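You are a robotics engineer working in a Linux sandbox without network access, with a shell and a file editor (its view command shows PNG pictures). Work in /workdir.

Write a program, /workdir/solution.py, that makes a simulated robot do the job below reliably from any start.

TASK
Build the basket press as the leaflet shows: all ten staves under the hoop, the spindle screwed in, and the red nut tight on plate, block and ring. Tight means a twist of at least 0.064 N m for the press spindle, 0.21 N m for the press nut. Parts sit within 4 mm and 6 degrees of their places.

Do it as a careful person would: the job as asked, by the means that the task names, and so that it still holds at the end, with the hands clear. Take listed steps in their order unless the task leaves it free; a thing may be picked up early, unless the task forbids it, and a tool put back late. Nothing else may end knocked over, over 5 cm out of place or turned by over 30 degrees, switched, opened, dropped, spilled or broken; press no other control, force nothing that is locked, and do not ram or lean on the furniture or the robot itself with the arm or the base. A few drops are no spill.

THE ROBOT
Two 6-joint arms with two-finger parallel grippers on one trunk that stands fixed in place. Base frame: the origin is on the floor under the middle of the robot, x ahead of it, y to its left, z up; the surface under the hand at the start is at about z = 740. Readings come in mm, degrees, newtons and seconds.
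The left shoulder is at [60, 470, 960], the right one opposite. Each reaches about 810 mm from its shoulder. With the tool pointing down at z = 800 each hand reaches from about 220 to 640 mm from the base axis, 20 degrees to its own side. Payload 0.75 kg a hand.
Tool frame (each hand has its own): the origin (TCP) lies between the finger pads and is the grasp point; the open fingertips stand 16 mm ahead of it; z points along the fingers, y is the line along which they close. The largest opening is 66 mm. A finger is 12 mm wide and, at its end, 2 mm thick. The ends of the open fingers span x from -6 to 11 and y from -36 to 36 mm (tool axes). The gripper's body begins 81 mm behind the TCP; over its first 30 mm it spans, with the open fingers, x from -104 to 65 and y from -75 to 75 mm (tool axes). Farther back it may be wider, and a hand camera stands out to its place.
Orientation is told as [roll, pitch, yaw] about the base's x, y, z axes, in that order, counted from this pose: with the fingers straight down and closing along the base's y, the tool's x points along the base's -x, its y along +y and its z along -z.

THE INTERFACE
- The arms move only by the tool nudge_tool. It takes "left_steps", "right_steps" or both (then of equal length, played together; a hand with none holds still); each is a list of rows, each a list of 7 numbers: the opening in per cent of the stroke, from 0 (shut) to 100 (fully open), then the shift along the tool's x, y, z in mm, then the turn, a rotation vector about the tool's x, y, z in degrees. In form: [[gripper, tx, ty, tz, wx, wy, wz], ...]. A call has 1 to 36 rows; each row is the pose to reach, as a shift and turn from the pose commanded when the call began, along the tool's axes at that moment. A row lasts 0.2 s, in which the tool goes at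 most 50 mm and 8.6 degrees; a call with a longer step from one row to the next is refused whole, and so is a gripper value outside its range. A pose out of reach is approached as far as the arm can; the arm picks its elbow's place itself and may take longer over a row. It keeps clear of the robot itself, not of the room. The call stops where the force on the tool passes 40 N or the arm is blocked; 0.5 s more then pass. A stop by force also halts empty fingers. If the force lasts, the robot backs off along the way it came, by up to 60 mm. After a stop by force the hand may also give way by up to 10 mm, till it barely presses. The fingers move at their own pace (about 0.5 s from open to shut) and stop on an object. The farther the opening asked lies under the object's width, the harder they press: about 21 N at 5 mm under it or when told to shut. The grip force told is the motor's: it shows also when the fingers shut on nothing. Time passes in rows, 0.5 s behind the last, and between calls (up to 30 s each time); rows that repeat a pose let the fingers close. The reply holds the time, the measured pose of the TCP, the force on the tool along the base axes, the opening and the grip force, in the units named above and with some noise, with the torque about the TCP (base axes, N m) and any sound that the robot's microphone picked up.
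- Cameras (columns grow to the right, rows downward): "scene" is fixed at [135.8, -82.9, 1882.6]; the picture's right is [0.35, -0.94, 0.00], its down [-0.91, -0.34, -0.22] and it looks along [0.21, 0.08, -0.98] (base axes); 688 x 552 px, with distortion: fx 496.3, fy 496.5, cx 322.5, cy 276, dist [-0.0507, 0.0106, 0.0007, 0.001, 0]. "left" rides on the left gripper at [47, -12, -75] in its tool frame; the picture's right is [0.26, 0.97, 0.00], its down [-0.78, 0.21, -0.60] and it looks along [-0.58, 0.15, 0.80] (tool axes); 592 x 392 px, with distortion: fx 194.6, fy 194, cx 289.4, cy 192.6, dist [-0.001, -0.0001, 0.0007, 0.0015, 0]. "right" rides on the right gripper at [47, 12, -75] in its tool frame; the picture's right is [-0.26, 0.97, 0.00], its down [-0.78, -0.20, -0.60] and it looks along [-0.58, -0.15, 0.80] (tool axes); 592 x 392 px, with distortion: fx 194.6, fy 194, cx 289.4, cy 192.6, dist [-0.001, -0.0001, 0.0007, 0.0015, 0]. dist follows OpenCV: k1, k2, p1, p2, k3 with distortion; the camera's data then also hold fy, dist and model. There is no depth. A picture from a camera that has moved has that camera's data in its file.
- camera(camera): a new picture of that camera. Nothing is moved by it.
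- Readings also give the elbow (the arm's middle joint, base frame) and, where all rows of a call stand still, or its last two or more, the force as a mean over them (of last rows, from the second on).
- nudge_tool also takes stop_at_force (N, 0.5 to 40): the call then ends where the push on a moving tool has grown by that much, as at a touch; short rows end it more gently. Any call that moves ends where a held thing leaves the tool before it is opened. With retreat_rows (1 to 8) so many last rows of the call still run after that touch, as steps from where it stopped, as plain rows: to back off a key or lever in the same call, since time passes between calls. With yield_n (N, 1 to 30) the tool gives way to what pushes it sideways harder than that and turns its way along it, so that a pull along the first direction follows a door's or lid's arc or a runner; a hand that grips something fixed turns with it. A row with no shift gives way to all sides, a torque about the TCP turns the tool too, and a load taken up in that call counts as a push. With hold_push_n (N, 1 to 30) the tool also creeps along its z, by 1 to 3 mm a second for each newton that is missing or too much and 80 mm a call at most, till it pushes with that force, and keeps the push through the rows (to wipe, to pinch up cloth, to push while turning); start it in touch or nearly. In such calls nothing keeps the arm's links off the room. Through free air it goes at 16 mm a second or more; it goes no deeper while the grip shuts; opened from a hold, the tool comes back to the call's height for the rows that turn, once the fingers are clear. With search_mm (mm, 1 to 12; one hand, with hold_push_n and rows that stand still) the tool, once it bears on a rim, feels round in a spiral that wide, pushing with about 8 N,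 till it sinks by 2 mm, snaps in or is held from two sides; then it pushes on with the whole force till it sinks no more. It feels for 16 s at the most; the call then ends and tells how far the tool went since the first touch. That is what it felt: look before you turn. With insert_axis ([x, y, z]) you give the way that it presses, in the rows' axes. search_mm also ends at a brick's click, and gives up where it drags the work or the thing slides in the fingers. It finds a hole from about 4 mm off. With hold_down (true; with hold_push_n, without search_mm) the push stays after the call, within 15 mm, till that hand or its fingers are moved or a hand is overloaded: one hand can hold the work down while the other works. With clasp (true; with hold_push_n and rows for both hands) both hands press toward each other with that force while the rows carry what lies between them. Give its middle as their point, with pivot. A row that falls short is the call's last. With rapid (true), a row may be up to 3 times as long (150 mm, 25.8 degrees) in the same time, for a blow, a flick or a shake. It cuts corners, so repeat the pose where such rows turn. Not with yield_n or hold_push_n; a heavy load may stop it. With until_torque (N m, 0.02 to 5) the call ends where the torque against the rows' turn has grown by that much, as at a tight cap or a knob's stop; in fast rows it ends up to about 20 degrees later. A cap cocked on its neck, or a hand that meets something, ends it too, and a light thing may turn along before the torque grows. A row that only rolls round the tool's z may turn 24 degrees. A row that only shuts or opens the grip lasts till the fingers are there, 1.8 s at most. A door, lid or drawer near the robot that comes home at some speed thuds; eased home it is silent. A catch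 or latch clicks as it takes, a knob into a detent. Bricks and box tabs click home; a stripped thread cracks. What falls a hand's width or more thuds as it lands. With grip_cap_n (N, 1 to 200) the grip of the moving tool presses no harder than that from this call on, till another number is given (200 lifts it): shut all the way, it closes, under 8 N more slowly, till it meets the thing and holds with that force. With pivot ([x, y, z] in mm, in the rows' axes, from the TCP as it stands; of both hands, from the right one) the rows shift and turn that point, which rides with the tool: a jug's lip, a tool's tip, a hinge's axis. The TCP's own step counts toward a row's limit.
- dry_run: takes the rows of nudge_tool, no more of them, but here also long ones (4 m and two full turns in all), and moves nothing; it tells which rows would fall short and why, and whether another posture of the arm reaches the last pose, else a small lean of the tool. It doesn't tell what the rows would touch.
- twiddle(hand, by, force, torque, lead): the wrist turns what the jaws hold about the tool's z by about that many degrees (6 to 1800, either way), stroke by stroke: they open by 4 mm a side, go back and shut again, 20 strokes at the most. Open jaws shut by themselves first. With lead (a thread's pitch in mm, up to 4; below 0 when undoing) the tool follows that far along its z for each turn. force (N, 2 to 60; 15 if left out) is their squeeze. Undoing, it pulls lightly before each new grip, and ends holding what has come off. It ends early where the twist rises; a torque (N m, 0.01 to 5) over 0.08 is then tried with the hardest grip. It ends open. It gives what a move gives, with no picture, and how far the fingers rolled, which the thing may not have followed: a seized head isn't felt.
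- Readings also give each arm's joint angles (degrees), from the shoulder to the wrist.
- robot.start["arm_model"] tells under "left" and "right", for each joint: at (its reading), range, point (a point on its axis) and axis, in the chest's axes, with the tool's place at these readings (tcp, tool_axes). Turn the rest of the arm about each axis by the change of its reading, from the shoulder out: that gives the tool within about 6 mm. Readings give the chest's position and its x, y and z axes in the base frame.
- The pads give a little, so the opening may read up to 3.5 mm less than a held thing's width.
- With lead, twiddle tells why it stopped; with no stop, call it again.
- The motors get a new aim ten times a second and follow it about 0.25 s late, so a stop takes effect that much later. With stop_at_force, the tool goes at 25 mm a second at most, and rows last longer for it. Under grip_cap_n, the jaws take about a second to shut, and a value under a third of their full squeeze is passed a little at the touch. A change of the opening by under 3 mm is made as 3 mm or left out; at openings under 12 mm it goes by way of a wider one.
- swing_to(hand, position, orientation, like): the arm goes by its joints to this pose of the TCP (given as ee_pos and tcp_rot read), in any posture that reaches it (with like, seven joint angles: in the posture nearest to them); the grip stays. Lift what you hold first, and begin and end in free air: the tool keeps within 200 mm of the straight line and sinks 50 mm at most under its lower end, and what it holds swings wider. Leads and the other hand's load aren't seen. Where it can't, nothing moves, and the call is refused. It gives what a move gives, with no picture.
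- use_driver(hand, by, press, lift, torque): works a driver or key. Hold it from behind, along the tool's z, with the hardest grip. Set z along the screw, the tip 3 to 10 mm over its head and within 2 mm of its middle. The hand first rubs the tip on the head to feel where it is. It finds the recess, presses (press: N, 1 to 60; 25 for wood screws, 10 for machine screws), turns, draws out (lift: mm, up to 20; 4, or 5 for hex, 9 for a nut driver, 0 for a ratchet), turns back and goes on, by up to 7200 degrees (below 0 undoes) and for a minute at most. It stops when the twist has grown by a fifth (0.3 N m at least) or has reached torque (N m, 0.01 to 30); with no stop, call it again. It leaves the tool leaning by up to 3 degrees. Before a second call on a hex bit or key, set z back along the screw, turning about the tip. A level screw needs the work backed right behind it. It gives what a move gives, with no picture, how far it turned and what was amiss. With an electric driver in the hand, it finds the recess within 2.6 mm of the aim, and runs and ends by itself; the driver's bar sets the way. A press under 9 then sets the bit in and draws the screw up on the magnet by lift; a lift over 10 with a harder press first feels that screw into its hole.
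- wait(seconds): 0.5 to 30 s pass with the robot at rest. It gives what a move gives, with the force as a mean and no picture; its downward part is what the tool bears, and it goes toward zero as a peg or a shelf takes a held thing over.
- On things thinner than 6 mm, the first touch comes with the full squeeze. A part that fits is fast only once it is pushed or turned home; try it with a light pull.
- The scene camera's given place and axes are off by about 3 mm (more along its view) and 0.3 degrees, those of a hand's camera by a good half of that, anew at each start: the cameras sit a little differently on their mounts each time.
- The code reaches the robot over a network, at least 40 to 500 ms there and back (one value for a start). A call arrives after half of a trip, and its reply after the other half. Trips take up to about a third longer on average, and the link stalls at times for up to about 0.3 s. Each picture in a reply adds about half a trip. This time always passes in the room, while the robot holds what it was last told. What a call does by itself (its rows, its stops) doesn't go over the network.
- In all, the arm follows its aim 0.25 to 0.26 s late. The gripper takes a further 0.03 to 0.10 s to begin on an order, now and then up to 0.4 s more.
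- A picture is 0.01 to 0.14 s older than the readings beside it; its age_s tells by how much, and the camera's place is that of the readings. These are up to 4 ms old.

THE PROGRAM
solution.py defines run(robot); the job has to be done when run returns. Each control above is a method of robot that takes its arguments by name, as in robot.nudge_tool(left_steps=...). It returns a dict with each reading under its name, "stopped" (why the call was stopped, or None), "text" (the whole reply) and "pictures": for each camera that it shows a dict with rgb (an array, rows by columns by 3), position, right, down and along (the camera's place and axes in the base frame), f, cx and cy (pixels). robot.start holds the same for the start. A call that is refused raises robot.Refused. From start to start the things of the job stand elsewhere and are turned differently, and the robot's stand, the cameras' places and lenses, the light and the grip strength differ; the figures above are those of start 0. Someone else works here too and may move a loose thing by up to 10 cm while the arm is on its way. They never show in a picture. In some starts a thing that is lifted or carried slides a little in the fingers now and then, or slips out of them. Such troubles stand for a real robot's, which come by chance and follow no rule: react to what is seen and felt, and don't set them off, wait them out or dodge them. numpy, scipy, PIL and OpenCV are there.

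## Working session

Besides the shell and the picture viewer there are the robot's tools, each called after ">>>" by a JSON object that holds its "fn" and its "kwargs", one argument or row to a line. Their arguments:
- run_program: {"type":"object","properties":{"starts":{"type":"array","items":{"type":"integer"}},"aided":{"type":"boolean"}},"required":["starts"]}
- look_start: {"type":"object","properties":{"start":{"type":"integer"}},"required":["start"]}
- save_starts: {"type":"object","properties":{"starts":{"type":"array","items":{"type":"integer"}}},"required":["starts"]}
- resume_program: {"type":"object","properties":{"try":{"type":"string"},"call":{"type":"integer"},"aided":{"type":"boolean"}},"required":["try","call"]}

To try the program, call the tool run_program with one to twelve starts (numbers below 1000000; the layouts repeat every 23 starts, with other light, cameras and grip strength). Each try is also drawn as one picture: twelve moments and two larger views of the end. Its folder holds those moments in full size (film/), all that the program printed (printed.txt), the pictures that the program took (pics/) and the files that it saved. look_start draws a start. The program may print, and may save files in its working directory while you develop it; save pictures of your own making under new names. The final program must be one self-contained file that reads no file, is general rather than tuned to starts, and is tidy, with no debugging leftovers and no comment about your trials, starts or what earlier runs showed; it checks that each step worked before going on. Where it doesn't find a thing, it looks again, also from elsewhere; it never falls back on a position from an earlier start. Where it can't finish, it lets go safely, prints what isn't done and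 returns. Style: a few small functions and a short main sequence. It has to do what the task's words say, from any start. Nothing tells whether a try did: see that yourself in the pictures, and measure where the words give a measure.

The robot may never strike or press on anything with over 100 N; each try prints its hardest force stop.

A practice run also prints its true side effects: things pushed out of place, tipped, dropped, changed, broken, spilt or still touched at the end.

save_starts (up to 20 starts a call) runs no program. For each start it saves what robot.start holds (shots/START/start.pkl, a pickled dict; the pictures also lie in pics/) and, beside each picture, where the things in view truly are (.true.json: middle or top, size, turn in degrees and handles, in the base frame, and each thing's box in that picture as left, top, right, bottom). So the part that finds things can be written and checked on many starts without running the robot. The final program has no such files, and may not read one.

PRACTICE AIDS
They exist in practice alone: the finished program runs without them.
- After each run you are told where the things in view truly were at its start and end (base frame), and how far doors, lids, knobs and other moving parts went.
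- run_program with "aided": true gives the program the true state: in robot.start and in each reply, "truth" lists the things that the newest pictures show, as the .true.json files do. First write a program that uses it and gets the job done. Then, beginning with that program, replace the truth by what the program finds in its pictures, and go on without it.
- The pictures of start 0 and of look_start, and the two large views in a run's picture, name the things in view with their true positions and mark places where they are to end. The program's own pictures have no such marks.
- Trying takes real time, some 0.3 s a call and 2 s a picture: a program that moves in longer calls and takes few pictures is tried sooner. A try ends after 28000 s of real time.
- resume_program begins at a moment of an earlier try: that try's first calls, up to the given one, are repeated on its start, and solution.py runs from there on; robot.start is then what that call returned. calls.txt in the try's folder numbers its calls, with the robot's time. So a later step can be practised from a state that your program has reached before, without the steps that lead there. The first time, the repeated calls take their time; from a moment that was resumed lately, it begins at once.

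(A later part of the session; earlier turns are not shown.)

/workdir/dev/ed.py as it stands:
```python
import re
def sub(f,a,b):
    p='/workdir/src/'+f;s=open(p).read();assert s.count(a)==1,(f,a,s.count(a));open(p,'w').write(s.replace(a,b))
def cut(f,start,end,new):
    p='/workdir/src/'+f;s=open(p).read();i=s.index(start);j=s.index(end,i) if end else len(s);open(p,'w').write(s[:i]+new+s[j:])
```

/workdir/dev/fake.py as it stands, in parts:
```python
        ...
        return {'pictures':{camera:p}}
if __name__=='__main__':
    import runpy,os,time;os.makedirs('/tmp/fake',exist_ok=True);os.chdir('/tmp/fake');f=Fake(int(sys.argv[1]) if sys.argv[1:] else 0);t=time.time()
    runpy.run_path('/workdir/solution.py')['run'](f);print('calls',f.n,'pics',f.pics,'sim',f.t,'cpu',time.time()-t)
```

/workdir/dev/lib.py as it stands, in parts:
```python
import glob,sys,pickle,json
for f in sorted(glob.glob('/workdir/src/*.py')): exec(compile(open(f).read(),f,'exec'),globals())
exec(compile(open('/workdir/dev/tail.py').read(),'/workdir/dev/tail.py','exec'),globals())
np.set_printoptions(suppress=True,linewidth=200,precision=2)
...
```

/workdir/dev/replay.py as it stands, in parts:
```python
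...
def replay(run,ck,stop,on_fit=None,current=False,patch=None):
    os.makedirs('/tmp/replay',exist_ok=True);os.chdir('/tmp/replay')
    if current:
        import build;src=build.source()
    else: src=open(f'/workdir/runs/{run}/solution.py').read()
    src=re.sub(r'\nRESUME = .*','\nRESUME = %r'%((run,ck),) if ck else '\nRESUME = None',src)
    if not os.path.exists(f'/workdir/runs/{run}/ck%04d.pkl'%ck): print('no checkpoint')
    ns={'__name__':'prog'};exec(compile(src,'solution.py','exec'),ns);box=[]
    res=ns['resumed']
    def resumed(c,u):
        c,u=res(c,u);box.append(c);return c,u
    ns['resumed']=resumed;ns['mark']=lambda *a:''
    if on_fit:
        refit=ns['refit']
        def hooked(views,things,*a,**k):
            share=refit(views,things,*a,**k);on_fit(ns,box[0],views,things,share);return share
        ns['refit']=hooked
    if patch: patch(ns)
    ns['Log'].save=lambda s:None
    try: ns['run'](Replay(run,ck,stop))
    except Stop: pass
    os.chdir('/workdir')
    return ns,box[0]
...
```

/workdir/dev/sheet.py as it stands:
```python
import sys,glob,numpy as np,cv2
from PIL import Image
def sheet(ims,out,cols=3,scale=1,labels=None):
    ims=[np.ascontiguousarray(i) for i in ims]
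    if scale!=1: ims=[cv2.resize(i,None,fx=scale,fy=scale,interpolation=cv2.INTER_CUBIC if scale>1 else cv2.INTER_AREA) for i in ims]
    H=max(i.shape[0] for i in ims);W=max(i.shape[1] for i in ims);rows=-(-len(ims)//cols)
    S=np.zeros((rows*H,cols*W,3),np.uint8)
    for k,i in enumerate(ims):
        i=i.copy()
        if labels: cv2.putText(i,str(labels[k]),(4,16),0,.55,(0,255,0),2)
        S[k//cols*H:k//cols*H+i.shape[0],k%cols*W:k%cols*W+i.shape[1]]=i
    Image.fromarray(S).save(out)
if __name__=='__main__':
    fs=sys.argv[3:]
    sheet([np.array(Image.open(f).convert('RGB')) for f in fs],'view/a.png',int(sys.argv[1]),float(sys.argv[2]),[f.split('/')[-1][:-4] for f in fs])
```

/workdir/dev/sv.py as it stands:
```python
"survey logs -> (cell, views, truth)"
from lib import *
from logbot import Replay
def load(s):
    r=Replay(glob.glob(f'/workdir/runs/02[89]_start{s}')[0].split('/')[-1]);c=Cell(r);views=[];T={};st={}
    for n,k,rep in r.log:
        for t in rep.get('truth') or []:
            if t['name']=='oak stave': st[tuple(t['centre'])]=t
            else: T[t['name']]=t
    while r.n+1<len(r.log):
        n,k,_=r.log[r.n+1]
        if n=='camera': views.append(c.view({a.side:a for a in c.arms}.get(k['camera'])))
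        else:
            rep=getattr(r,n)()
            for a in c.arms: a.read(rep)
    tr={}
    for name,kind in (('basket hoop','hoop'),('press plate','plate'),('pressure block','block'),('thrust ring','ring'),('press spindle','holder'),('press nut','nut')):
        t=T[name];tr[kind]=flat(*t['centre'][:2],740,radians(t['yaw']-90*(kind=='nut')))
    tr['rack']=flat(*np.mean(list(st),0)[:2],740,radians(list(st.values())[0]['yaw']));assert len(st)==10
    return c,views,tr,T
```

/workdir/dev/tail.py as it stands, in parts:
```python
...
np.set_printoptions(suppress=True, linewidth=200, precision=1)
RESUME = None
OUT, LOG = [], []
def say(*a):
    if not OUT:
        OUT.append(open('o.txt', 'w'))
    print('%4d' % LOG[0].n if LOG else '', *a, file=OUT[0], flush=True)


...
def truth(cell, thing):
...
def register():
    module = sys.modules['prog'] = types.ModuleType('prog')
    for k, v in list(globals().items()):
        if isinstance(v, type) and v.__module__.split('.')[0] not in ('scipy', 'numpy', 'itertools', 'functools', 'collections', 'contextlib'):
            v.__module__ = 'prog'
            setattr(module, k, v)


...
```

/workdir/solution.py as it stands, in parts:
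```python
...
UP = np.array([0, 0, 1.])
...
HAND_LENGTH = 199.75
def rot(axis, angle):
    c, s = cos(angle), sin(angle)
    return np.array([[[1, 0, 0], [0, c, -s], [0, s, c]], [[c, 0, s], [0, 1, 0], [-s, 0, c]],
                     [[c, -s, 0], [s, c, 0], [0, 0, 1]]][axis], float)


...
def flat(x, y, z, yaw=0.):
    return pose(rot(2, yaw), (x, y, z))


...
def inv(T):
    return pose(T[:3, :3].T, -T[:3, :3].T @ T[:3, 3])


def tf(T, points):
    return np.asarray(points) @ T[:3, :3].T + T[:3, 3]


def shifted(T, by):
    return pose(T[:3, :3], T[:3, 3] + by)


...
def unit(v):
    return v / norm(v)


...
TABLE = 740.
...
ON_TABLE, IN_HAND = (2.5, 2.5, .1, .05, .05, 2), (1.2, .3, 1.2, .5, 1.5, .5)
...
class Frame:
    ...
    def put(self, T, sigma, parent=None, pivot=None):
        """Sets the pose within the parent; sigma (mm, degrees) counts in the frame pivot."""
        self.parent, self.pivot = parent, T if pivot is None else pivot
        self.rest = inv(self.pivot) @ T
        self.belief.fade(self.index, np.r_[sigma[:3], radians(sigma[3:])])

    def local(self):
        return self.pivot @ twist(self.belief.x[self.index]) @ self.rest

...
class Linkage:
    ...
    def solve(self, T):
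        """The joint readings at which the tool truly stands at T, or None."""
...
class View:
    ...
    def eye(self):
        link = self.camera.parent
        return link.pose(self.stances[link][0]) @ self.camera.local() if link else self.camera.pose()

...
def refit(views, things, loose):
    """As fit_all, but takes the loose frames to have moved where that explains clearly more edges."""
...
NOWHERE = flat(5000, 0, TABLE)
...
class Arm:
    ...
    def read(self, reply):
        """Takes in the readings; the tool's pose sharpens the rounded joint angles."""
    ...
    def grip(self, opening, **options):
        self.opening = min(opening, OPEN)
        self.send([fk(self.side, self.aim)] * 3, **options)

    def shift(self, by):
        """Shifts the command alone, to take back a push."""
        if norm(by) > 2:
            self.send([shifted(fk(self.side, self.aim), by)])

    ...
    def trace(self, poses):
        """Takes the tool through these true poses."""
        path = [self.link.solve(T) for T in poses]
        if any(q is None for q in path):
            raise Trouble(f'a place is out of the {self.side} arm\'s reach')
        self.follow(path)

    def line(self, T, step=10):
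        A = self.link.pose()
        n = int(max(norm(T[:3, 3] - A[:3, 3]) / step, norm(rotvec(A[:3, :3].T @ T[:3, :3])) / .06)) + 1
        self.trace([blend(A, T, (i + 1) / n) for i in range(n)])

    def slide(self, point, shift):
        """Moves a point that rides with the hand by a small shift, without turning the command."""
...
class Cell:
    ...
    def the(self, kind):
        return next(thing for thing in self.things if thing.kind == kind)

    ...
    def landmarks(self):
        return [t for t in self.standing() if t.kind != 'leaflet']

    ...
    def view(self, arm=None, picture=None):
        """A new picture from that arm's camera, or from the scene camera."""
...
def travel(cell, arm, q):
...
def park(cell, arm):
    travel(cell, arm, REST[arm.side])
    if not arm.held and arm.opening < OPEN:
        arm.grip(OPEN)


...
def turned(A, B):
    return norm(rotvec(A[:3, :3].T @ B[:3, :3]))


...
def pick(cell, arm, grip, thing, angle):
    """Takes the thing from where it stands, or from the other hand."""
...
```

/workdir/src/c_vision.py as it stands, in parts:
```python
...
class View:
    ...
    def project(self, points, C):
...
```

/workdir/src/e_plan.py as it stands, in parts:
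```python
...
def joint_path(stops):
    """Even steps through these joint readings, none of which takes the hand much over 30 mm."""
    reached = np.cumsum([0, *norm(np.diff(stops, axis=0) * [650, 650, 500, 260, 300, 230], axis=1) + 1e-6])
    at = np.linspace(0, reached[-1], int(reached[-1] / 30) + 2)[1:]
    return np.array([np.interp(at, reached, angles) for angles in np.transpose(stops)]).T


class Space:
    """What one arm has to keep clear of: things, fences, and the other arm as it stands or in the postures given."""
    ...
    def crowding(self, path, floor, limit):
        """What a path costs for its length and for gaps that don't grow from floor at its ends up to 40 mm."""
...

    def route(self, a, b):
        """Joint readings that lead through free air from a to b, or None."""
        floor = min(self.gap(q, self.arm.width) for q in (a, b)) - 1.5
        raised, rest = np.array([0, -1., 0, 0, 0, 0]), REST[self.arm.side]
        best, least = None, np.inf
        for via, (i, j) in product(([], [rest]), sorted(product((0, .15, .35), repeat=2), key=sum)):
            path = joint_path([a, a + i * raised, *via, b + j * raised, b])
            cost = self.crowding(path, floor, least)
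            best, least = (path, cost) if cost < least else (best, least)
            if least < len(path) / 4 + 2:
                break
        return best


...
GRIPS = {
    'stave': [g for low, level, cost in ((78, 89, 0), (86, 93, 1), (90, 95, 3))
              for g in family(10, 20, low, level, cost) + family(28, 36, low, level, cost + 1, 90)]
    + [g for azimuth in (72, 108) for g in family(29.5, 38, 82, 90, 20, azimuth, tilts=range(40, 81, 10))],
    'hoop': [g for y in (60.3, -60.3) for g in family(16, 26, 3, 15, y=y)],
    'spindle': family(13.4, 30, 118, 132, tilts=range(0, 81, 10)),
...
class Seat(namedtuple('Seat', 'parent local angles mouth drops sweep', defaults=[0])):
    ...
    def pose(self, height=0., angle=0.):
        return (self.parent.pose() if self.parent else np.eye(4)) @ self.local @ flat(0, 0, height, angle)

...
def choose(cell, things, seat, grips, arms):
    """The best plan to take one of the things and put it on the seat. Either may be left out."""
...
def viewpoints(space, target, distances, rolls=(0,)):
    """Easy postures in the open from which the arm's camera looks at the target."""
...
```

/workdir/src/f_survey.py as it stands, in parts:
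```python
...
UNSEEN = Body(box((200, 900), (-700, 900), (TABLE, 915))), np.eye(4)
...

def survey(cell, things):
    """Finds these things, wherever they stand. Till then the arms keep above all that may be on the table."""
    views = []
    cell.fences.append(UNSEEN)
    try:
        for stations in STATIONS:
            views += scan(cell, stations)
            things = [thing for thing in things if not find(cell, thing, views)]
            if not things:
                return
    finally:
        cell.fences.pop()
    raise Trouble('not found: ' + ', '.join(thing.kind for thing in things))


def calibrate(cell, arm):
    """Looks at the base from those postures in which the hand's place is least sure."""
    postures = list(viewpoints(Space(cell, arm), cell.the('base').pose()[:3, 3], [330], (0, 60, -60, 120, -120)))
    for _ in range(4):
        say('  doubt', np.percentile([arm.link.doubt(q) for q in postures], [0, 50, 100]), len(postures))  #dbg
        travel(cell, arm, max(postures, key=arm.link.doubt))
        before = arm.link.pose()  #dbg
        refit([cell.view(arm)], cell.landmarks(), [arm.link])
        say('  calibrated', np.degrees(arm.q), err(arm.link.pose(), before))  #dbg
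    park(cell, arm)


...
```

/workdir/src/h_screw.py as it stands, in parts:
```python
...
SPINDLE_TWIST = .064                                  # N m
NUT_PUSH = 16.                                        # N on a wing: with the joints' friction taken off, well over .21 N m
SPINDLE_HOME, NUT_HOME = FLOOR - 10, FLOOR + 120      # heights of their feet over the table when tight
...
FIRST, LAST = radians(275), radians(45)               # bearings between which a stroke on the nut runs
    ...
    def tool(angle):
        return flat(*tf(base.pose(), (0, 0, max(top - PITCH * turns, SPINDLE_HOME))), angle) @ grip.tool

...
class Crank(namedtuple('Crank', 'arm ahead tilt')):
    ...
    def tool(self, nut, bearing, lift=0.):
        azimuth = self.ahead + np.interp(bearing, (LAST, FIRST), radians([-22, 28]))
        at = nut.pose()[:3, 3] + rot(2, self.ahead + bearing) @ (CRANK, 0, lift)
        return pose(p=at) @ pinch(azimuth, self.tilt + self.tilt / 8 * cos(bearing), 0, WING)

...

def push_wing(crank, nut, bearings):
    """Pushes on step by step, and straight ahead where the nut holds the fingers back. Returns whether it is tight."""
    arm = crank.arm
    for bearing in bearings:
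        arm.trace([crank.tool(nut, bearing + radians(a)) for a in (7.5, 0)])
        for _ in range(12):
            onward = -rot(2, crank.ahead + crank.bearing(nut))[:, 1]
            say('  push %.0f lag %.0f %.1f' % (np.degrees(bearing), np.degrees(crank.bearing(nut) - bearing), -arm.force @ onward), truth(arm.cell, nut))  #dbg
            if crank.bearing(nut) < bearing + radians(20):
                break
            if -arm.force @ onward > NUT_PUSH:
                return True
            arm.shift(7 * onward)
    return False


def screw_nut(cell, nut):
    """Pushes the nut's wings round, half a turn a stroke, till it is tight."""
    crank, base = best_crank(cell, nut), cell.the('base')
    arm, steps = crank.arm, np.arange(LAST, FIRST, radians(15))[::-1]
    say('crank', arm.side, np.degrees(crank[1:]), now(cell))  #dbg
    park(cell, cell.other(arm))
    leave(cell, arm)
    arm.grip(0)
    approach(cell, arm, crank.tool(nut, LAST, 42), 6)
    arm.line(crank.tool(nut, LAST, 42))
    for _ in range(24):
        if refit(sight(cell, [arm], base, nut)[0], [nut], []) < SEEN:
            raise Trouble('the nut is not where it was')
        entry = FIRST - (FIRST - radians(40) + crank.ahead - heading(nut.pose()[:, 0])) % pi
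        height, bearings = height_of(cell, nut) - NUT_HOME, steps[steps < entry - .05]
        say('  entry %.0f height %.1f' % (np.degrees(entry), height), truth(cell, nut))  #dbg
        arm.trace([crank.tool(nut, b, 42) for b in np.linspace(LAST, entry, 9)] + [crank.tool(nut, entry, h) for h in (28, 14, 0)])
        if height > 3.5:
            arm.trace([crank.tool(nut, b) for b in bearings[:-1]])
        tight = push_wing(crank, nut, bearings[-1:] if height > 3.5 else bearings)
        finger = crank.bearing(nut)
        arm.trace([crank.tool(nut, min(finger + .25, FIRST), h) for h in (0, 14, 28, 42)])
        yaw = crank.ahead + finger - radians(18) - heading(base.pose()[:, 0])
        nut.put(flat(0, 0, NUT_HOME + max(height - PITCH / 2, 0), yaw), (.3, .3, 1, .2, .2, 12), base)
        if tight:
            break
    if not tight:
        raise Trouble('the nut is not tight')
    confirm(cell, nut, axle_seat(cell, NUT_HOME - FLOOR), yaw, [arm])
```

```bash
cd /workdir; rm -rf /tmp/src_bak_3; cp -r src /tmp/src_bak_3; python3 - <<'E'
import sys;sys.path.insert(0,'dev')
from ed import *
# levelled routes
sub('e_plan.py','''    def route(self, a, b):
        """Joint readings that lead through free air from a to b, or None."""
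''','''    def righted(self, q):
        """The readings with the wrist turned so that the load hangs upright, as far as the wrist allows."""
        T = self.arm.link.pose(q) @ pose(p=(0, 0, -HAND_LENGTH))
        axis = np.cross((T @ self.load[0][1])[:3, 2], UP)
        for share in (1, .7, .4):
            R = Rotation.from_rotvec(share * axis).as_matrix() @ T[:3, :3]
            level = self.arm.link.solve(pose(R, T[:3, 3] + HAND_LENGTH * R[:, 2]))
            if level is not None and abs(level - q).max() < 1.2:
                return level
        return q

    def route(self, a, b):
        """Joint readings that lead through free air from a to b, or None. An upright load is kept so."""
        upright = self.load and all((self.arm.link.pose(q) @ self.load[0][1])[2, 2] > .95 for q in (a, b))
''')
sub('e_plan.py','''            cost = self.crowding(path, floor, least)
''','''            if upright:
                path = joint_path([a, *map(self.righted, path[2:-2:3]), b])
            cost = self.crowding(path, floor, least)
''')
# calibration: no posture twice
sub('f_survey.py','''        travel(cell, arm, max(postures, key=arm.link.doubt))
''','''        postures.sort(key=arm.link.doubt)
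        travel(cell, arm, postures.pop())
''')
sub('f_survey.py','''def survey(cell, things):''','''def look_around(cell, target):
    """Pictures of a place from directions that lie far apart."""
    for arm in cell.arms:
        park(cell, arm)
    views = [cell.view()]
    for arm in cell.arms:
        def novelty(q):
            ray = unit(tf(arm.link.pose(q), arm.mount[:3, 3]) - target)
            return min(norm(ray - unit(view.eye()[:3, 3] - target)) for view in views) + ray[2] / 2

        postures = list(viewpoints(Space(cell, arm), target, (280, 360)))
        for _ in postures[:3]:
            travel(cell, arm, max(postures, key=novelty))
            views.append(cell.view(arm))
            refit(views[-1:], cell.landmarks(), [arm.link])
        park(cell, arm)
    return views


def survey(cell, things):''')
# nut
cut('h_screw.py','def push_wing','def screw_nut','''def push_wing(crank, nut, bearings, drag):
    """Pushes on step by step, and straight ahead where the nut holds the fingers back. Returns whether it is tight.

    drag gathers, by bearing, the push that the joints' friction feigns while the nut turns freely.
    """
    arm, push = crank.arm, 0
    try:
        for bearing in bearings:
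            arm.trace([crank.tool(nut, bearing + radians(a)) for a in (7.5, 0)])
            for _ in range(12):
                at = crank.bearing(nut)
                onward = -rot(2, crank.ahead + at)[:, 1]
                if at < bearing + radians(10):
                    drag[bearing] = min(drag.get(bearing, np.inf), -arm.force @ onward)
                    break
                push = max(push, -arm.force @ onward - np.interp(at, *zip(*sorted(drag.items()))))
                say('  push %.0f lag %.0f %.1f net %.1f' % (np.degrees(bearing), np.degrees(at - bearing), -arm.force @ onward, push), truth(arm.cell, nut))  #dbg
                if push > NUT_PUSH:
                    return True
                if at < bearing + radians(20):
                    break
                arm.shift(7 * onward)
    except Trouble:
        if push < .75 * NUT_PUSH:
            raise
        return True
    return False


''')
sub('h_screw.py',"NUT_PUSH = 16.                                        # N on a wing: with the joints' friction taken off, well over .21 N m","NUT_PUSH = 10.                                        # N on a wing, which makes .38 N m")
sub('h_screw.py',"    arm, steps = crank.arm, np.arange(LAST, FIRST, radians(15))[::-1]","    arm, steps, drag = crank.arm, np.arange(LAST, FIRST, radians(15))[::-1], {0: 7., 2 * pi: 7.}")
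sub('h_screw.py',"bearings[-1:] if height > 3.5 else bearings)","bearings[-1:] if height > 3.5 else bearings, drag)")
E
cat > dev/build.py <<'E'
"build.py [final | RUN CALL] ; env EXTRA=file appended"
import glob,sys,re,os
def source(final=False,resume=None):
    s='\n\n'.join(open(f).read() for f in sorted(glob.glob('/workdir/src/*.py')))
    if final: return ''.join(l for l in s.splitlines(True) if not l.rstrip().endswith('#dbg'))
    s+=open('/workdir/dev/tail.py').read().replace('RESUME = None','RESUME = %r'%(resume,))
    return s+('\n\n'+open(os.environ['EXTRA']).read() if os.environ.get('EXTRA') else '')
if __name__=='__main__':
    a=sys.argv[1:]
    s=source(a==['final'],(a[0],int(a[1])) if len(a)==2 else None);compile(s,'solution.py','exec')
    open('/workdir/solution.py','w').write(s);print(len(s.splitlines()),'lines')
E
cat > dev/x_drop.py <<'E'
def drops(cell):
    rng = np.random.default_rng(int(abs(cell.the('rack').pose()[:2, 3].sum()) * 1000))
    for mode in rng.permutation(['rim', 'rim', 'air', 'base']):
        staves = [t for t in cell.things if t.kind == 'stave' and t.parent is cell.the('rack')]
        try:
            plan = choose(cell, [staves[i] for i in rng.permutation(len(staves))[:3]], None, GRIPS['stave'], cell.arms)
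            if plan.arm is None:
                continue
            arm, thing = plan.arm, plan.take.choice[0]
            origin = thing.pose()
            try:
                pick(cell, arm, plan.grip, *plan.take.choice)
                T = shifted(origin, np.r_[rng.normal(size=2) * 6, 30]) if mode == 'rim' else None
                if T is None:
                    at = cell.the('base').pose()[:3, 3] + np.r_[rng.normal(size=2) * 35, 85] if mode == 'base' else np.array([rng.uniform(380, 520), origin[1, 3] + rng.uniform(-150, 0), rng.uniform(860, 900)])
                    T = pose(origin[:3, :3], at)
                    flip = min((np.eye(4), flat(0, 0, 0, pi)), key=lambda F: turned(T @ F, thing.pose()))
                    travel(cell, arm, arm.link.solve(T @ flip @ inv(thing.local())))
                else:
                    arm.line(pose(thing.pose()[:3, :3], T[:3, 3]) @ inv(thing.local()))
            except (Trouble, TypeError) as trouble:
                say('TROUBLE', trouble)
            target = np.r_[thing.pose()[:2, 3], TABLE + 30]
            arm.grip(arm.width + 20)
            arm.held = None
            thing.put(NOWHERE, ON_TABLE)
            arm.slide(arm.link.pose()[:3, 3], 40 * UP)
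            arm.line(shifted(arm.link.pose(), 40 * UP))
            cell.fences.append(UNSEEN)
            try:
                views = look_around(cell, target)
            finally:
                cell.fences.pop()
            robot, cell.robot = cell.robot, None
            register()
            for v in views:
                v.image = None
            pickle.dump((cell, views, thing, target, robot.truth, str(mode)), open('drop%04d.pkl' % robot.n, 'wb'))
            cell.robot = robot
            say('DROPPED', mode, target, len(views), [(t['centre'], t['yaw'], t['tilt']) for t in robot.truth if 'oak' in t['name'] and (t['tilt'] > 5 or abs(t['centre'][2] - 800) > 2)])
        except Trouble as trouble:
            say('TROUBLE', trouble)


STEPS = {'finding the parts': find_parts, 'drops': drops}
E
EXTRA=dev/x_drop.py python3 dev/build.py; cat dev/dry.py | head -60; sed -n 1,200p dev/fake.py | head -80
```

```text
2035 lines
"whole job on the kinematic stand-in, with perfect vision: dry.py starts"
import lib,os,time,io
from lib import *
from fake import Fake
from sv import load
os.makedirs('/tmp/fake',exist_ok=True)
WIDTH=lambda:0
class Bot(Fake):
    def nudge_tool(s,until_torque=None,**k):
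        r=super().nudge_tool(**k);s.strokes=getattr(s,'strokes',0)+bool(until_torque)
        return r
def one(n):
    d=f'/tmp/fake/{n}';os.makedirs(d,exist_ok=True);os.chdir(d);lib.OUT.clear();bot=Bot(n)
    sys.modules['lib']=lib
    P=json.load(open('/workdir/dev/places.json'))[str(n)]
    def find(cell,thing,views): thing.put(flat(*P[thing.kind][:2],740,P[thing.kind][2]),ON_TABLE);return True
    lib.find=find;lib.print=lambda *a,**k:print(*a,**k) if k or a[0].startswith('Stopped') else None;lib.refit=lambda *a:1.;lib.mark=lambda *a:''
    def close_on(arm,grip,name): bot.hold=lambda h:grip.width-1 if h==arm.side else bot.w[h];arm.grip(0);bot.hold=lambda h:bot.w[h] if any(a.side==h and (a.held or name=='spindle' and a.cell.undone_[0].startswith('screwing')) for a in arm.cell.arms) or bot.fresh(h) else 0.
    bot.hold=lambda h:0.
    def close_on(arm,grip,name):
        arm.grip(0);bot.w[arm.side]=arm.width=grip.width-1;bot.hold=lambda h:bot.w[h]
    lib.close_on=close_on
    st=lib.start_thread0=getattr(lib,'start_thread0',lib.start_thread)
    def start_thread(cell,arm,seat,angle,*a):
        st(cell,arm,seat,angle,*a);arm.line(seat.pose(0,angle-seat.sweep)@inv(arm.held.local()));return True
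    lib.start_thread=start_thread
    sn=lib.screw_nut0=getattr(lib,'screw_nut0',lib.screw_nut);pw=lib.pw0=getattr(lib,'pw0',lib.push_wing)
    def screw_nut(cell,nut): bot.hold=lambda h:0.;sn(cell,nut)
    lib.screw_nut=screw_nut
    lib.push_wing=lambda crank,nut,b:pw(crank,nut,b) or height_of(crank.arm.cell,nut)<NUT_HOME+.1
    t=time.time();lib.run(bot)
    L=open('o.txt').read().split('\n')
    print(n,'calls',bot.n,'cpu %.0f'%(time.time()-t),' '.join(re.sub(r' t=.*','',l[5:]).replace('plan ','').replace(' to seat','').replace('stave ','').replace('POCKET ','#').replace('/d0','').replace('/w10','').replace('/w28','e') for l in [re.sub(r'/z\d+| to \[(\d+)\S* +(-?\d+).*\]',lambda m:'>%s,%s'%m.groups() if m[1] else '',l) for l in L] if l[5:].startswith(('plan','TROUBLE','strokes','crank','POCKET'))),flush=True)
import re
for n in map(int,sys.argv[1:]):
    try: one(n)
    except Exception: traceback.print_exc()
"kinematic stand-in: ideal play, blank pictures"
from lib import *
class Fake:
    class Refused(Exception): pass
    def __init__(s,start=0):
        s.start=r=pickle.load(open(f'/workdir/shots/{start}/start.pkl','rb'));s.q={};s.c={};s.w={};s.mount={};s.t=0;s.n=0;s.pics=0;s.hold=lambda h:10.
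        for h in SHOULDER:
            s.q[h]=radians(np.delete(r[h+'_joint angles'],2))*JOINT_SIGN[h];s.c[h]=s.q[h]-sag(h,s.q[h])[0];s.w[h]=66.
            s.mount[h]=inv(fk(h,s.q[h]))@camera_pose(r['pictures'][h])
    def reply(s):
        r={'stopped':None,'text':'','time':s.t};s.n+=1
        for h in SHOULDER:
            T=fk(h,s.q[h]);r[h+'_ee_pos']=T[:3,3].tolist();r[h+'_tcp_rot']=Rotation.from_matrix(T[:3,:3]@DOWNWARD).as_euler('xyz',degrees=True).tolist()
            r[h+'_joint angles']=np.insert(np.degrees(s.q[h]*JOINT_SIGN[h]),2,0).tolist();r[h+'_gripper_width']=s.w[h];r[h+'_contact_force']=r[h+'_wrist_torque']=[0,0,0]
        return r
    def go(s,h,T):
        c=ik(h,T)
        if c is None: print('FAKE: out of reach');return
        s.c[h]=c;m,b=sag(h,s.q[h]);m,b=sag(h,c+m);s.q[h]=np.clip(s.q[h],c+m-b,c+m+b)
    def swing_to(s,hand,position,orientation,like):
        s.go(hand,pose(Rotation.from_euler('xyz',orientation,degrees=True).as_matrix()@DOWNWARD,position));s.t+=2.2;return s.reply()
    def nudge_tool(s,left_steps=None,right_steps=None,**k):
        for h,rows in (('left',left_steps),('right',right_steps)):
            if rows:
                assert len(rows)<=36;json.dumps(rows);json.dumps(k);A=P=fk(h,s.c[h])
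                for r in rows:
                    T=A@twist(np.r_[r[1:4],radians(r[4:])]);E=inv(P)@T;assert 0<=r[0]<=100
                    if norm(E[:3,3])>50 or norm(rotvec(E[:3,:3]))>radians(8.6): raise s.Refused('long row')
                    s.go(h,T);P=T;s.w[h]=r[0]*.66 if r[0]>0 else s.hold(h)
                s.t+=.2*len(rows)+.8
        return s.reply()
    def wait(s,seconds): s.t+=seconds;return s.reply()
    def camera(s,camera):
        p=dict(s.start['pictures'][camera]);p['rgb']=p['rgb']*0;s.pics+=1;s.t+=.4
        if camera!='scene':
            C=fk(camera,s.q[camera])@s.mount[camera];p.update(position=C[:3,3],right=C[:3,0],down=C[:3,1],along=C[:3,2])
        return {'pictures':{camera:p}}
if __name__=='__main__':
    import runpy,os,time;os.makedirs('/tmp/fake',exist_ok=True);os.chdir('/tmp/fake');f=Fake(int(sys.argv[1]) if sys.argv[1:] else 0);t=time.time()
    runpy.run_path('/workdir/solution.py')['run'](f);print('calls',f.n,'pics',f.pics,'sim',f.t,'cpu',time.time()-t)
```

```bash
cd /workdir; export OMP_NUM_THREADS=1 OPENBLAS_NUM_THREADS=1; cat dev/lib.py; sed -i 's/lambda crank,nut,b:pw(crank,nut,b)/lambda crank,nut,*b:pw(crank,nut,*b)/' dev/dry.py; (EXTRA=dev/x_drop.py timeout 500 python3 dev/dry.py 2 2>&1 | tail -5; grep -E "DROPPED|TROUBLE|Error" /tmp/fake/2/o.txt) & (timeout 550 python3 dev/dry.py 4 2>&1 | tail -5); wait
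```

```text
import glob,sys,pickle,json
for f in sorted(glob.glob('/workdir/src/*.py')): exec(compile(open(f).read(),f,'exec'),globals())
exec(compile(open('/workdir/dev/tail.py').read(),'/workdir/dev/tail.py','exec'),globals())
np.set_printoptions(suppress=True,linewidth=200,precision=2)
from sheet import sheet
def paint(rgb,polys,scale=3,box=None,gamma=.7,dots=None):
    im=((rgb/255.)**gamma*255).astype(np.uint8);x0,y0,x1,y1=box or (0,0,im.shape[1],im.shape[0])
    im=cv2.resize(im[y0:y1,x0:x1],None,fx=scale,fy=scale,interpolation=cv2.INTER_CUBIC)
    f=lambda uv:(((np.clip(uv,-3000,3000)-[x0,y0]+.5)*scale-.5)*16).astype(np.int32)
    for c,ls in polys:
        for uv in ls: cv2.polylines(im,[f(uv)],False,c,1,cv2.LINE_AA,4)
    for c,ps in dots or []:
        for p in f(np.array(ps).reshape(-1,2)): cv2.circle(im,(int(p[0]),int(p[1])),14,c,-1,cv2.LINE_AA,4)
    return im
2 calls 654 cpu 80 #0  L10e/t50 #4  L4e/t20 #3  L2/t20 #1  L1/t30 #2  L2/t20 #9  L2/t20>485,35 R4/t50 #8  L2/t20>485,35 R2/t40 #7  L2/t40 #6  L1/t30 #5  L2/t20 hoop R10/w16/t40/d8 spindle R2/w13/t70>380,0 spindle L1/w13/t40 strokes left 100 L0/w13/t40 plate R9/w42/t50/d28 block R7/w52/t40/d3 ring R7/w36/t40/d8 nut L2/w30/t30 crank left [-42.07  40.  ]
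4 calls 621 cpu 93 #0  L7e/t40 #1  L1/t30 #4  L1/t20 #2  L1/t20 #3  L1/t10 #8  L10e/t40 #9  L19e/t30/d9 #7  L1/t30 #6  L1/t20 #5  L1/t10 hoop R8/w16/t20/d1>300,0 hoop L8/w16/t30/d8 spindle R2/w13/t70>380,0 spindle L0/w13/t30 strokes left 100 L0/w13/t20 plate R16/w42/t60/d28 block R6/w52/t50/d3 ring R9/w36/t50/d3 nut L2/w30/t20 crank left [-38.66  30.  ]
```

>>> {"fn": "run_program", "kwargs": {
  "starts": [47,50,54,57,60,64],
  "aided": true
}}

```text
start 47: the program ran to its end; ended at 510 s after 163 calls; force stops 0; side effects: none; picture: runs/036_start47/film.png
truly, at the start (base frame, mm): oak stave middle [462.0, 387.0, 800.0], turned -60.0 degrees; oak stave middle [483.0, 350.0, 800.0], turned -60.0 degrees; oak stave middle [503.0, 314.0, 800.0], turned -60.0 degrees; oak stave middle [524.0, 277.0, 800.0], turned -60.0 degrees; oak stave middle [545.0, 241.0, 800.0], turned -60.0 degrees; oak stave middle [532.0, 426.0, 800.0], turned -60.0 degrees; oak stave middle [552.0, 390.0, 800.0], turned -60.0 degrees; oak stave middle [573.0, 353.0, 800.0], turned -60.0 degrees; oak stave middle [594.0, 316.0, 800.0], turned -60.0 degrees; oak stave middle [614.0, 280.0, 800.0], turned -60.0 degrees; basket hoop middle [346.0, 71.0, 749.0], turned 171.0 degrees; press plate middle [565.0, -136.0, 784.0], turned 108.0 degrees; pressure block middle [615.0, -381.0, 751.0], turned -93.0 degrees; thrust ring middle [394.0, -144.0, 745.0], turned -20.0 degrees; press spindle middle [474.0, -316.0, 819.0], turned -107.0 degrees; press nut middle [361.0, 287.0, 753.0], turned 163.0 degrees
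truly, at the end (base frame, mm): oak stave middle [460.0, 388.0, 800.0], turned -62.0 degrees; oak stave middle [480.0, 349.0, 800.0], turned -63.0 degrees; oak stave middle [499.0, 312.0, 800.0], turned -62.0 degrees; oak stave middle [518.0, 275.0, 800.0], turned -62.0 degrees; oak stave middle [480.0, 154.0, 790.0], turned -62.0 degrees; oak stave middle [506.0, 473.0, 763.0], turned 118.0 degrees; oak stave middle [551.0, 386.0, 800.0], turned -63.0 degrees; oak stave middle [570.0, 349.0, 800.0], turned -62.0 degrees; oak stave middle [589.0, 312.0, 800.0], turned -62.0 degrees; oak stave middle [565.0, 15.0, 800.0], turned -147.0 degrees; basket hoop middle [346.0, 71.0, 749.0], turned 171.0 degrees; press plate middle [565.0, -136.0, 784.0], turned 108.0 degrees; pressure block middle [615.0, -381.0, 751.0], turned -93.0 degrees; thrust ring middle [394.0, -144.0, 745.0], turned -20.0 degrees; press spindle middle [474.0, -316.0, 819.0], turned -107.0 degrees; press nut middle [361.0, 287.0, 753.0], turned 163.0 degrees
The press is built.

start 50: the program ran to its end; ended at 540 s after 197 calls; force stops 0; side effects: none; picture: runs/036_start50/film.png
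truly, at the start (base frame, mm): oak stave middle [410.0, 440.0, 800.0], turned -88.0 degrees; oak stave middle [411.0, 399.0, 800.0], turned -88.0 degrees; oak stave middle [412.0, 357.0, 800.0], turned -88.0 degrees; oak stave middle [414.0, 315.0, 800.0], turned -88.0 degrees; oak stave middle [415.0, 273.0, 800.0], turned -88.0 degrees; oak stave middle [490.0, 443.0, 800.0], turned -88.0 degrees; oak stave middle [491.0, 401.0, 800.0], turned -88.0 degrees; oak stave middle [492.0, 359.0, 800.0], turned -88.0 degrees; oak stave middle [494.0, 317.0, 800.0], turned -88.0 degrees; oak stave middle [495.0, 275.0, 800.0], turned -88.0 degrees; basket hoop middle [482.0, -135.0, 749.0], turned -89.0 degrees; press plate middle [627.0, -36.0, 784.0], turned -89.0 degrees; pressure block middle [459.0, -299.0, 751.0], turned -10.0 degrees; thrust ring middle [373.0, -147.0, 745.0], turned 3.0 degrees; press spindle middle [567.0, -308.0, 819.0], turned -81.0 degrees; press nut middle [347.0, 102.0, 753.0], turned -96.0 degrees
truly, at the end (base frame, mm): oak stave middle [409.0, 443.0, 800.0], turned -89.0 degrees; oak stave middle [409.0, 401.0, 800.0], turned -89.0 degrees; oak stave middle [349.0, 341.0, 759.0], turned 103.0 degrees; oak stave middle [348.0, 269.0, 750.0], turned -46.0 degrees; oak stave middle [494.0, 204.0, 745.0], turned 90.0 degrees; oak stave middle [489.0, 444.0, 800.0], turned -89.0 degrees; oak stave middle [489.0, 402.0, 800.0], turned -89.0 degrees; oak stave middle [490.0, 360.0, 800.0], turned -89.0 degrees; oak stave middle [490.0, 318.0, 800.0], turned -89.0 degrees; oak stave middle [411.0, 71.0, 754.0], turned 1.0 degrees; basket hoop middle [482.0, -135.0, 749.0], turned -89.0 degrees; press plate middle [627.0, -36.0, 784.0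], turned -89.0 degrees; pressure block middle [459.0, -299.0, 751.0], turned -10.0 degrees; thrust ring middle [373.0, -147.0, 745.0], turned 3.0 degrees; press spindle middle [567.0, -308.0, 819.0], turned -81.0 degrees; press nut middle [347.0, 102.0, 753.0], turned -96.0 degrees
The press is built.

start 54: the program ran to its end; ended at 469 s after 156 calls; force stops 0; side effects: none; picture: runs/036_start54/film.png
truly, at the start (base frame, mm): oak stave middle [495.0, 265.0, 800.0], turned -83.0 degrees; oak stave middle [500.0, 224.0, 800.0], turned -83.0 degrees; oak stave middle [505.0, 182.0, 800.0], turned -83.0 degrees; oak stave middle [510.0, 140.0, 800.0], turned -83.0 degrees; oak stave middle [515.0, 98.0, 800.0], turned -83.0 degrees; oak stave middle [575.0, 275.0, 800.0], turned -83.0 degrees; oak stave middle [579.0, 233.0, 800.0], turned -83.0 degrees; oak stave middle [584.0, 191.0, 800.0], turned -83.0 degrees; oak stave middle [589.0, 149.0, 800.0], turned -83.0 degrees; oak stave middle [594.0, 108.0, 800.0], turned -83.0 degrees; basket hoop middle [394.0, -242.0, 749.0], turned 88.0 degrees; press plate middle [569.0, -210.0, 784.0], turned -63.0 degrees; pressure block middle [738.0, -337.0, 751.0], turned -97.0 degrees; thrust ring middle [430.0, -423.0, 745.0], turned 3.0 degrees; press spindle middle [558.0, -356.0, 819.0], turned -119.0 degrees; press nut middle [376.0, -96.0, 753.0], turned 8.0 degrees
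truly, at the end (base frame, mm): oak stave middle [524.0, 347.0, 754.0], turned 143.0 degrees; oak stave middle [494.0, 227.0, 800.0], turned -84.0 degrees; oak stave middle [467.0, 130.0, 750.0], turned 7.0 degrees; oak stave middle [507.0, 144.0, 800.0], turned -84.0 degrees; oak stave middle [508.0, 54.0, 790.0], turned -82.0 degrees; oak stave middle [569.0, 339.0, 760.0], turned 96.0 degrees; oak stave middle [574.0, 235.0, 800.0], turned -84.0 degrees; oak stave middle [578.0, 193.0, 800.0], turned -84.0 degrees; oak stave middle [583.0, 152.0, 800.0], turned -84.0 degrees; oak stave middle [587.0, 110.0, 800.0], turned -84.0 degrees; basket hoop middle [394.0, -242.0, 749.0], turned 88.0 degrees; press plate middle [569.0, -210.0, 784.0], turned -63.0 degrees; pressure block middle [738.0, -337.0, 751.0], turned -97.0 degrees; thrust ring middle [430.0, -423.0, 745.0], turned 3.0 degrees; press spindle middle [558.0, -356.0, 819.0], turned -119.0 degrees; press nut middle [376.0, -96.0, 753.0], turned 8.0 degrees
The press is built.

start 57: the program ran to its end; ended at 442 s after 146 calls; force stops 0; side effects: none; picture: runs/036_start57/film.png
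truly, at the start (base frame, mm): oak stave middle [530.0, 280.0, 800.0], turned -92.0 degrees; oak stave middle [528.0, 238.0, 800.0], turned -92.0 degrees; oak stave middle [526.0, 196.0, 800.0], turned -92.0 degrees; oak stave middle [525.0, 154.0, 800.0], turned -92.0 degrees; oak stave middle [523.0, 112.0, 800.0], turned -92.0 degrees; oak stave middle [610.0, 277.0, 800.0], turned -92.0 degrees; oak stave middle [608.0, 235.0, 800.0], turned -92.0 degrees; oak stave middle [606.0, 193.0, 800.0], turned -92.0 degrees; oak stave middle [605.0, 151.0, 800.0], turned -92.0 degrees; oak stave middle [603.0, 109.0, 800.0], turned -92.0 degrees; basket hoop middle [320.0, -204.0, 749.0], turned -96.0 degrees; press plate middle [625.0, -204.0, 784.0], turned -12.0 degrees; pressure block middle [468.0, -286.0, 751.0], turned 175.0 degrees; thrust ring middle [520.0, -404.0, 745.0], turned 92.0 degrees; press spindle middle [642.0, -415.0, 819.0], turned -115.0 degrees; press nut middle [406.0, 108.0, 753.0], turned -10.0 degrees
truly, at the end (base frame, mm): oak stave middle [530.0, 350.0, 763.0], turned 86.0 degrees; oak stave middle [522.0, 240.0, 800.0], turned -93.0 degrees; oak stave middle [487.0, 183.0, 751.0], turned -3.0 degrees; oak stave middle [518.0, 156.0, 800.0], turned -93.0 degrees; oak stave middle [529.0, 118.0, 818.0], turned -92.0 degrees; oak stave middle [604.0, 279.0, 800.0], turned -93.0 degrees; oak stave middle [603.0, 237.0, 800.0], turned -93.0 degrees; oak stave middle [600.0, 194.0, 800.0], turned -93.0 degrees; oak stave middle [598.0, 152.0, 800.0], turned -92.0 degrees; oak stave middle [597.0, 110.0, 800.0], turned -92.0 degrees; basket hoop middle [320.0, -204.0, 749.0], turned -96.0 degrees; press plate middle [625.0, -204.0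, 784.0], turned -12.0 degrees; pressure block middle [468.0, -286.0, 751.0], turned 175.0 degrees; thrust ring middle [520.0, -404.0, 745.0], turned 92.0 degrees; press spindle middle [642.0, -415.0, 819.0], turned -115.0 degrees; press nut middle [406.0, 108.0, 753.0], turned -10.0 degrees
The press is built.

start 60: the program ran to its end; ended at 478 s after 173 calls; force stops 0; side effects: none; picture: runs/036_start60/film.png
truly, at the start (base frame, mm): oak stave middle [537.0, 374.0, 800.0], turned -80.0 degrees; oak stave middle [544.0, 333.0, 800.0], turned -80.0 degrees; oak stave middle [551.0, 292.0, 800.0], turned -80.0 degrees; oak stave middle [559.0, 250.0, 800.0], turned -80.0 degrees; oak stave middle [566.0, 209.0, 800.0], turned -80.0 degrees; oak stave middle [616.0, 388.0, 800.0], turned -80.0 degrees; oak stave middle [623.0, 347.0, 800.0], turned -80.0 degrees; oak stave middle [630.0, 306.0, 800.0], turned -80.0 degrees; oak stave middle [637.0, 264.0, 800.0], turned -80.0 degrees; oak stave middle [645.0, 223.0, 800.0], turned -80.0 degrees; basket hoop middle [514.0, -168.0, 749.0], turned -95.0 degrees; press plate middle [374.0, 71.0, 784.0], turned 126.0 degrees; pressure block middle [712.0, -236.0, 751.0], turned -56.0 degrees; thrust ring middle [399.0, -296.0, 745.0], turned -102.0 degrees; press spindle middle [540.0, -315.0, 819.0], turned -118.0 degrees; press nut middle [342.0, 221.0, 753.0], turned 178.0 degrees
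truly, at the end (base frame, mm): oak stave middle [532.0, 388.0, 800.0], turned -81.0 degrees; oak stave middle [426.0, 246.0, 745.0], turned -163.0 degrees; oak stave middle [550.0, 282.0, 811.0], turned -82.0 degrees; oak stave middle [555.0, 246.0, 801.0], turned -81.0 degrees; oak stave middle [587.0, 204.0, 773.0], turned -73.0 degrees; oak stave middle [613.0, 389.0, 800.0], turned -81.0 degrees; oak stave middle [619.0, 348.0, 800.0], turned -81.0 degrees; oak stave middle [626.0, 306.0, 800.0], turned -81.0 degrees; oak stave middle [633.0, 265.0, 800.0], turned -81.0 degrees; oak stave middle [644.0, 224.0, 800.0], turned -81.0 degrees; basket hoop middle [514.0, -168.0, 749.0], turned -95.0 degrees; press plate middle [374.0, 71.0, 784.0], turned 126.0 degrees; pressure block middle [712.0, -236.0, 751.0], turned -56.0 degrees; thrust ring middle [399.0, -296.0, 745.0], turned -102.0 degrees; press spindle middle [540.0, -315.0, 819.0], turned -118.0 degrees; press nut middle [342.0, 221.0, 753.0], turned 178.0 degrees
The press is built.

start 64: the program ran to its end; ended at 564 s after 194 calls; force stops 0; side effects: none; picture: runs/036_start64/film.png
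truly, at the start (base frame, mm): oak stave middle [522.0, 377.0, 800.0], turned -109.0 degrees; oak stave middle [508.0, 338.0, 800.0], turned -109.0 degrees; oak stave middle [494.0, 298.0, 800.0], turned -109.0 degrees; oak stave middle [480.0, 258.0, 800.0], turned -109.0 degrees; oak stave middle [467.0, 219.0, 800.0], turned -109.0 degrees; oak stave middle [597.0, 351.0, 800.0], turned -109.0 degrees; oak stave middle [583.0, 311.0, 800.0], turned -109.0 degrees; oak stave middle [570.0, 272.0, 800.0], turned -109.0 degrees; oak stave middle [556.0, 232.0, 800.0], turned -109.0 degrees; oak stave middle [542.0, 192.0, 800.0], turned -109.0 degrees; basket hoop middle [471.0, -174.0, 749.0], turned -102.0 degrees; press plate middle [628.0, -88.0, 784.0], turned -112.0 degrees; pressure block middle [651.0, -329.0, 751.0], turned -165.0 degrees; thrust ring middle [386.0, -343.0, 745.0], turned -66.0 degrees; press spindle middle [549.0, -338.0, 819.0], turned -104.0 degrees; press nut middle [369.0, 7.0, 753.0], turned 180.0 degrees
truly, at the end (base frame, mm): oak stave middle [517.0, 394.0, 800.0], turned -107.0 degrees; oak stave middle [500.0, 339.0, 800.0], turned -108.0 degrees; oak stave middle [487.0, 299.0, 800.0], turned -108.0 degrees; oak stave middle [475.0, 259.0, 800.0], turned -108.0 degrees; oak stave middle [384.0, 231.0, 745.0], turned -98.0 degrees; oak stave middle [500.0, 196.0, 764.0], turned -13.0 degrees; oak stave middle [572.0, 315.0, 800.0], turned -108.0 degrees; oak stave middle [560.0, 276.0, 800.0], turned -108.0 degrees; oak stave middle [551.0, 234.0, 800.0], turned -108.0 degrees; oak stave middle [538.0, 194.0, 800.0], turned -108.0 degrees; basket hoop middle [471.0, -174.0, 749.0], turned -102.0 degrees; press plate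 middle [628.0, -88.0, 784.0], turned -112.0 degrees; pressure block middle [651.0, -329.0, 751.0], turned -165.0 degrees; thrust ring middle [386.0, -343.0, 745.0], turned -66.0 degrees; press spindle middle [549.0, -338.0, 819.0], turned -104.0 degrees; press nut middle [369.0, 7.0, 753.0], turned 180.0 degrees
The press is built.
```

```bash
cd /workdir; export OMP_NUM_THREADS=1 OPENBLAS_NUM_THREADS=1; grep -hE "TROUBLE|REPLY" runs/036_start*/o.txt | cut -c1-130; cat > dev/w0.py <<'E'
import lib
from lib import *
def loaddrop(f):
    m=sys.modules['prog']=types.ModuleType('prog');m.__dict__.update({k:v for k,v in vars(lib).items() if isinstance(v,type)})
    cell,views,thing,target,true,mode=pickle.load(open(f,'rb'))
    for v in views: v.image=cv2.GaussianBlur(v.picture['rgb'].astype(np.float32),(0,0),.6)
    base=[np.array(t['centre']) for t in true if 'oak' in t['name']]
    known=np.array([tf(t.pose(),t.body.middle) for t in cell.things if t.kind=='stave' and t.pose()[0,3]<2000])
    d=np.array([min(((k-b) for k in known),key=norm) for b in base]);off=np.median(d[norm(d,axis=1)<22],axis=0)
    lost=[(np.array(t['centre'])+off,t['yaw'],t['tilt']) for t in true if 'oak' in t['name'] and (norm(known-off-t['centre'],axis=1).min()>14 or t['tilt']>8)]
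    return cell,views,thing,target,lost,mode
FILES=sorted(glob.glob('/workdir/runs/036_start*/drop*.pkl'))
if __name__=='__main__':
    ims=[]
    for f in FILES[3::4][:4]:
        cell,views,thing,target,lost,mode=loaddrop(f)
        for v in views[:5]:
            c=v.project(target,v.eye());s=90 if v is views[0] else 130;h,w=v.image.shape[:2]
            x0,y0=int(np.clip(c[0]-s,0,w-2*s)),int(np.clip(c[1]-s,0,h-2*s))
            ims.append(cv2.resize(v.picture['rgb'][y0:y0+2*s,x0:x0+2*s],(330,330),interpolation=cv2.INTER_CUBIC))
        print(f[-30:],len(views),[(c.round().tolist(),y,t) for c,y,t in lost])
    sheet(ims,'/workdir/view/a.png',5)
E
python3 dev/w0.py
```

```text
  61 TROUBLE the left arm stopped: out of reach
  92   REPLY nudge_tool None ['heard: thud']
 160 TROUBLE the left arm stopped: out of reach
  68   REPLY nudge_tool None ['heard: thud']
 143 TROUBLE unsupported operand type(s) for -: 'NoneType' and 'float'
 123   REPLY nudge_tool None ['heard: thud']
 124 TROUBLE the left arm stopped: out of reach
 136 TROUBLE unsupported operand type(s) for -: 'NoneType' and 'float'
  61 TROUBLE unsupported operand type(s) for -: 'NoneType' and 'float'
  63 TROUBLE a place is out of the left arm's reach
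 143   REPLY nudge_tool None ['heard: thud']
 144 TROUBLE a place is out of the left arm's reach
 124   REPLY nudge_tool None ['heard: thud']
 159 TROUBLE unsupported operand type(s) for -: 'NoneType' and 'float'
  64   REPLY nudge_tool None ['heard: thud']
 137 TROUBLE unsupported operand type(s) for -: 'NoneType' and 'float'
/runs/036_start50/drop0087.pkl 7 [([412.0, 68.0, 754.0], 1.0, 90)]
/runs/036_start54/drop0077.pkl 5 [([528.0, 355.0, 753.0], -38.0, 90)]
/runs/036_start57/drop0127.pkl 7 [([533.0, 346.0, 763.0], 86.0, 91), ([533.0, 114.0, 818.0], -92.0, 0), ([606.0, 233.0, 800.0], -93.0, 0)]
/runs/036_start60/drop0173.pkl 4 [([533.0, 385.0, 800.0], -81.0, 0), ([427.0, 243.0, 745.0], -163.0, 90), ([551.0, 279.0, 811.0], -82.0, 21), ([556.0, 243.0, 801.0], -81.0, 9), ([588.0, 201.0, 773.0], -73.0, 90)]
```

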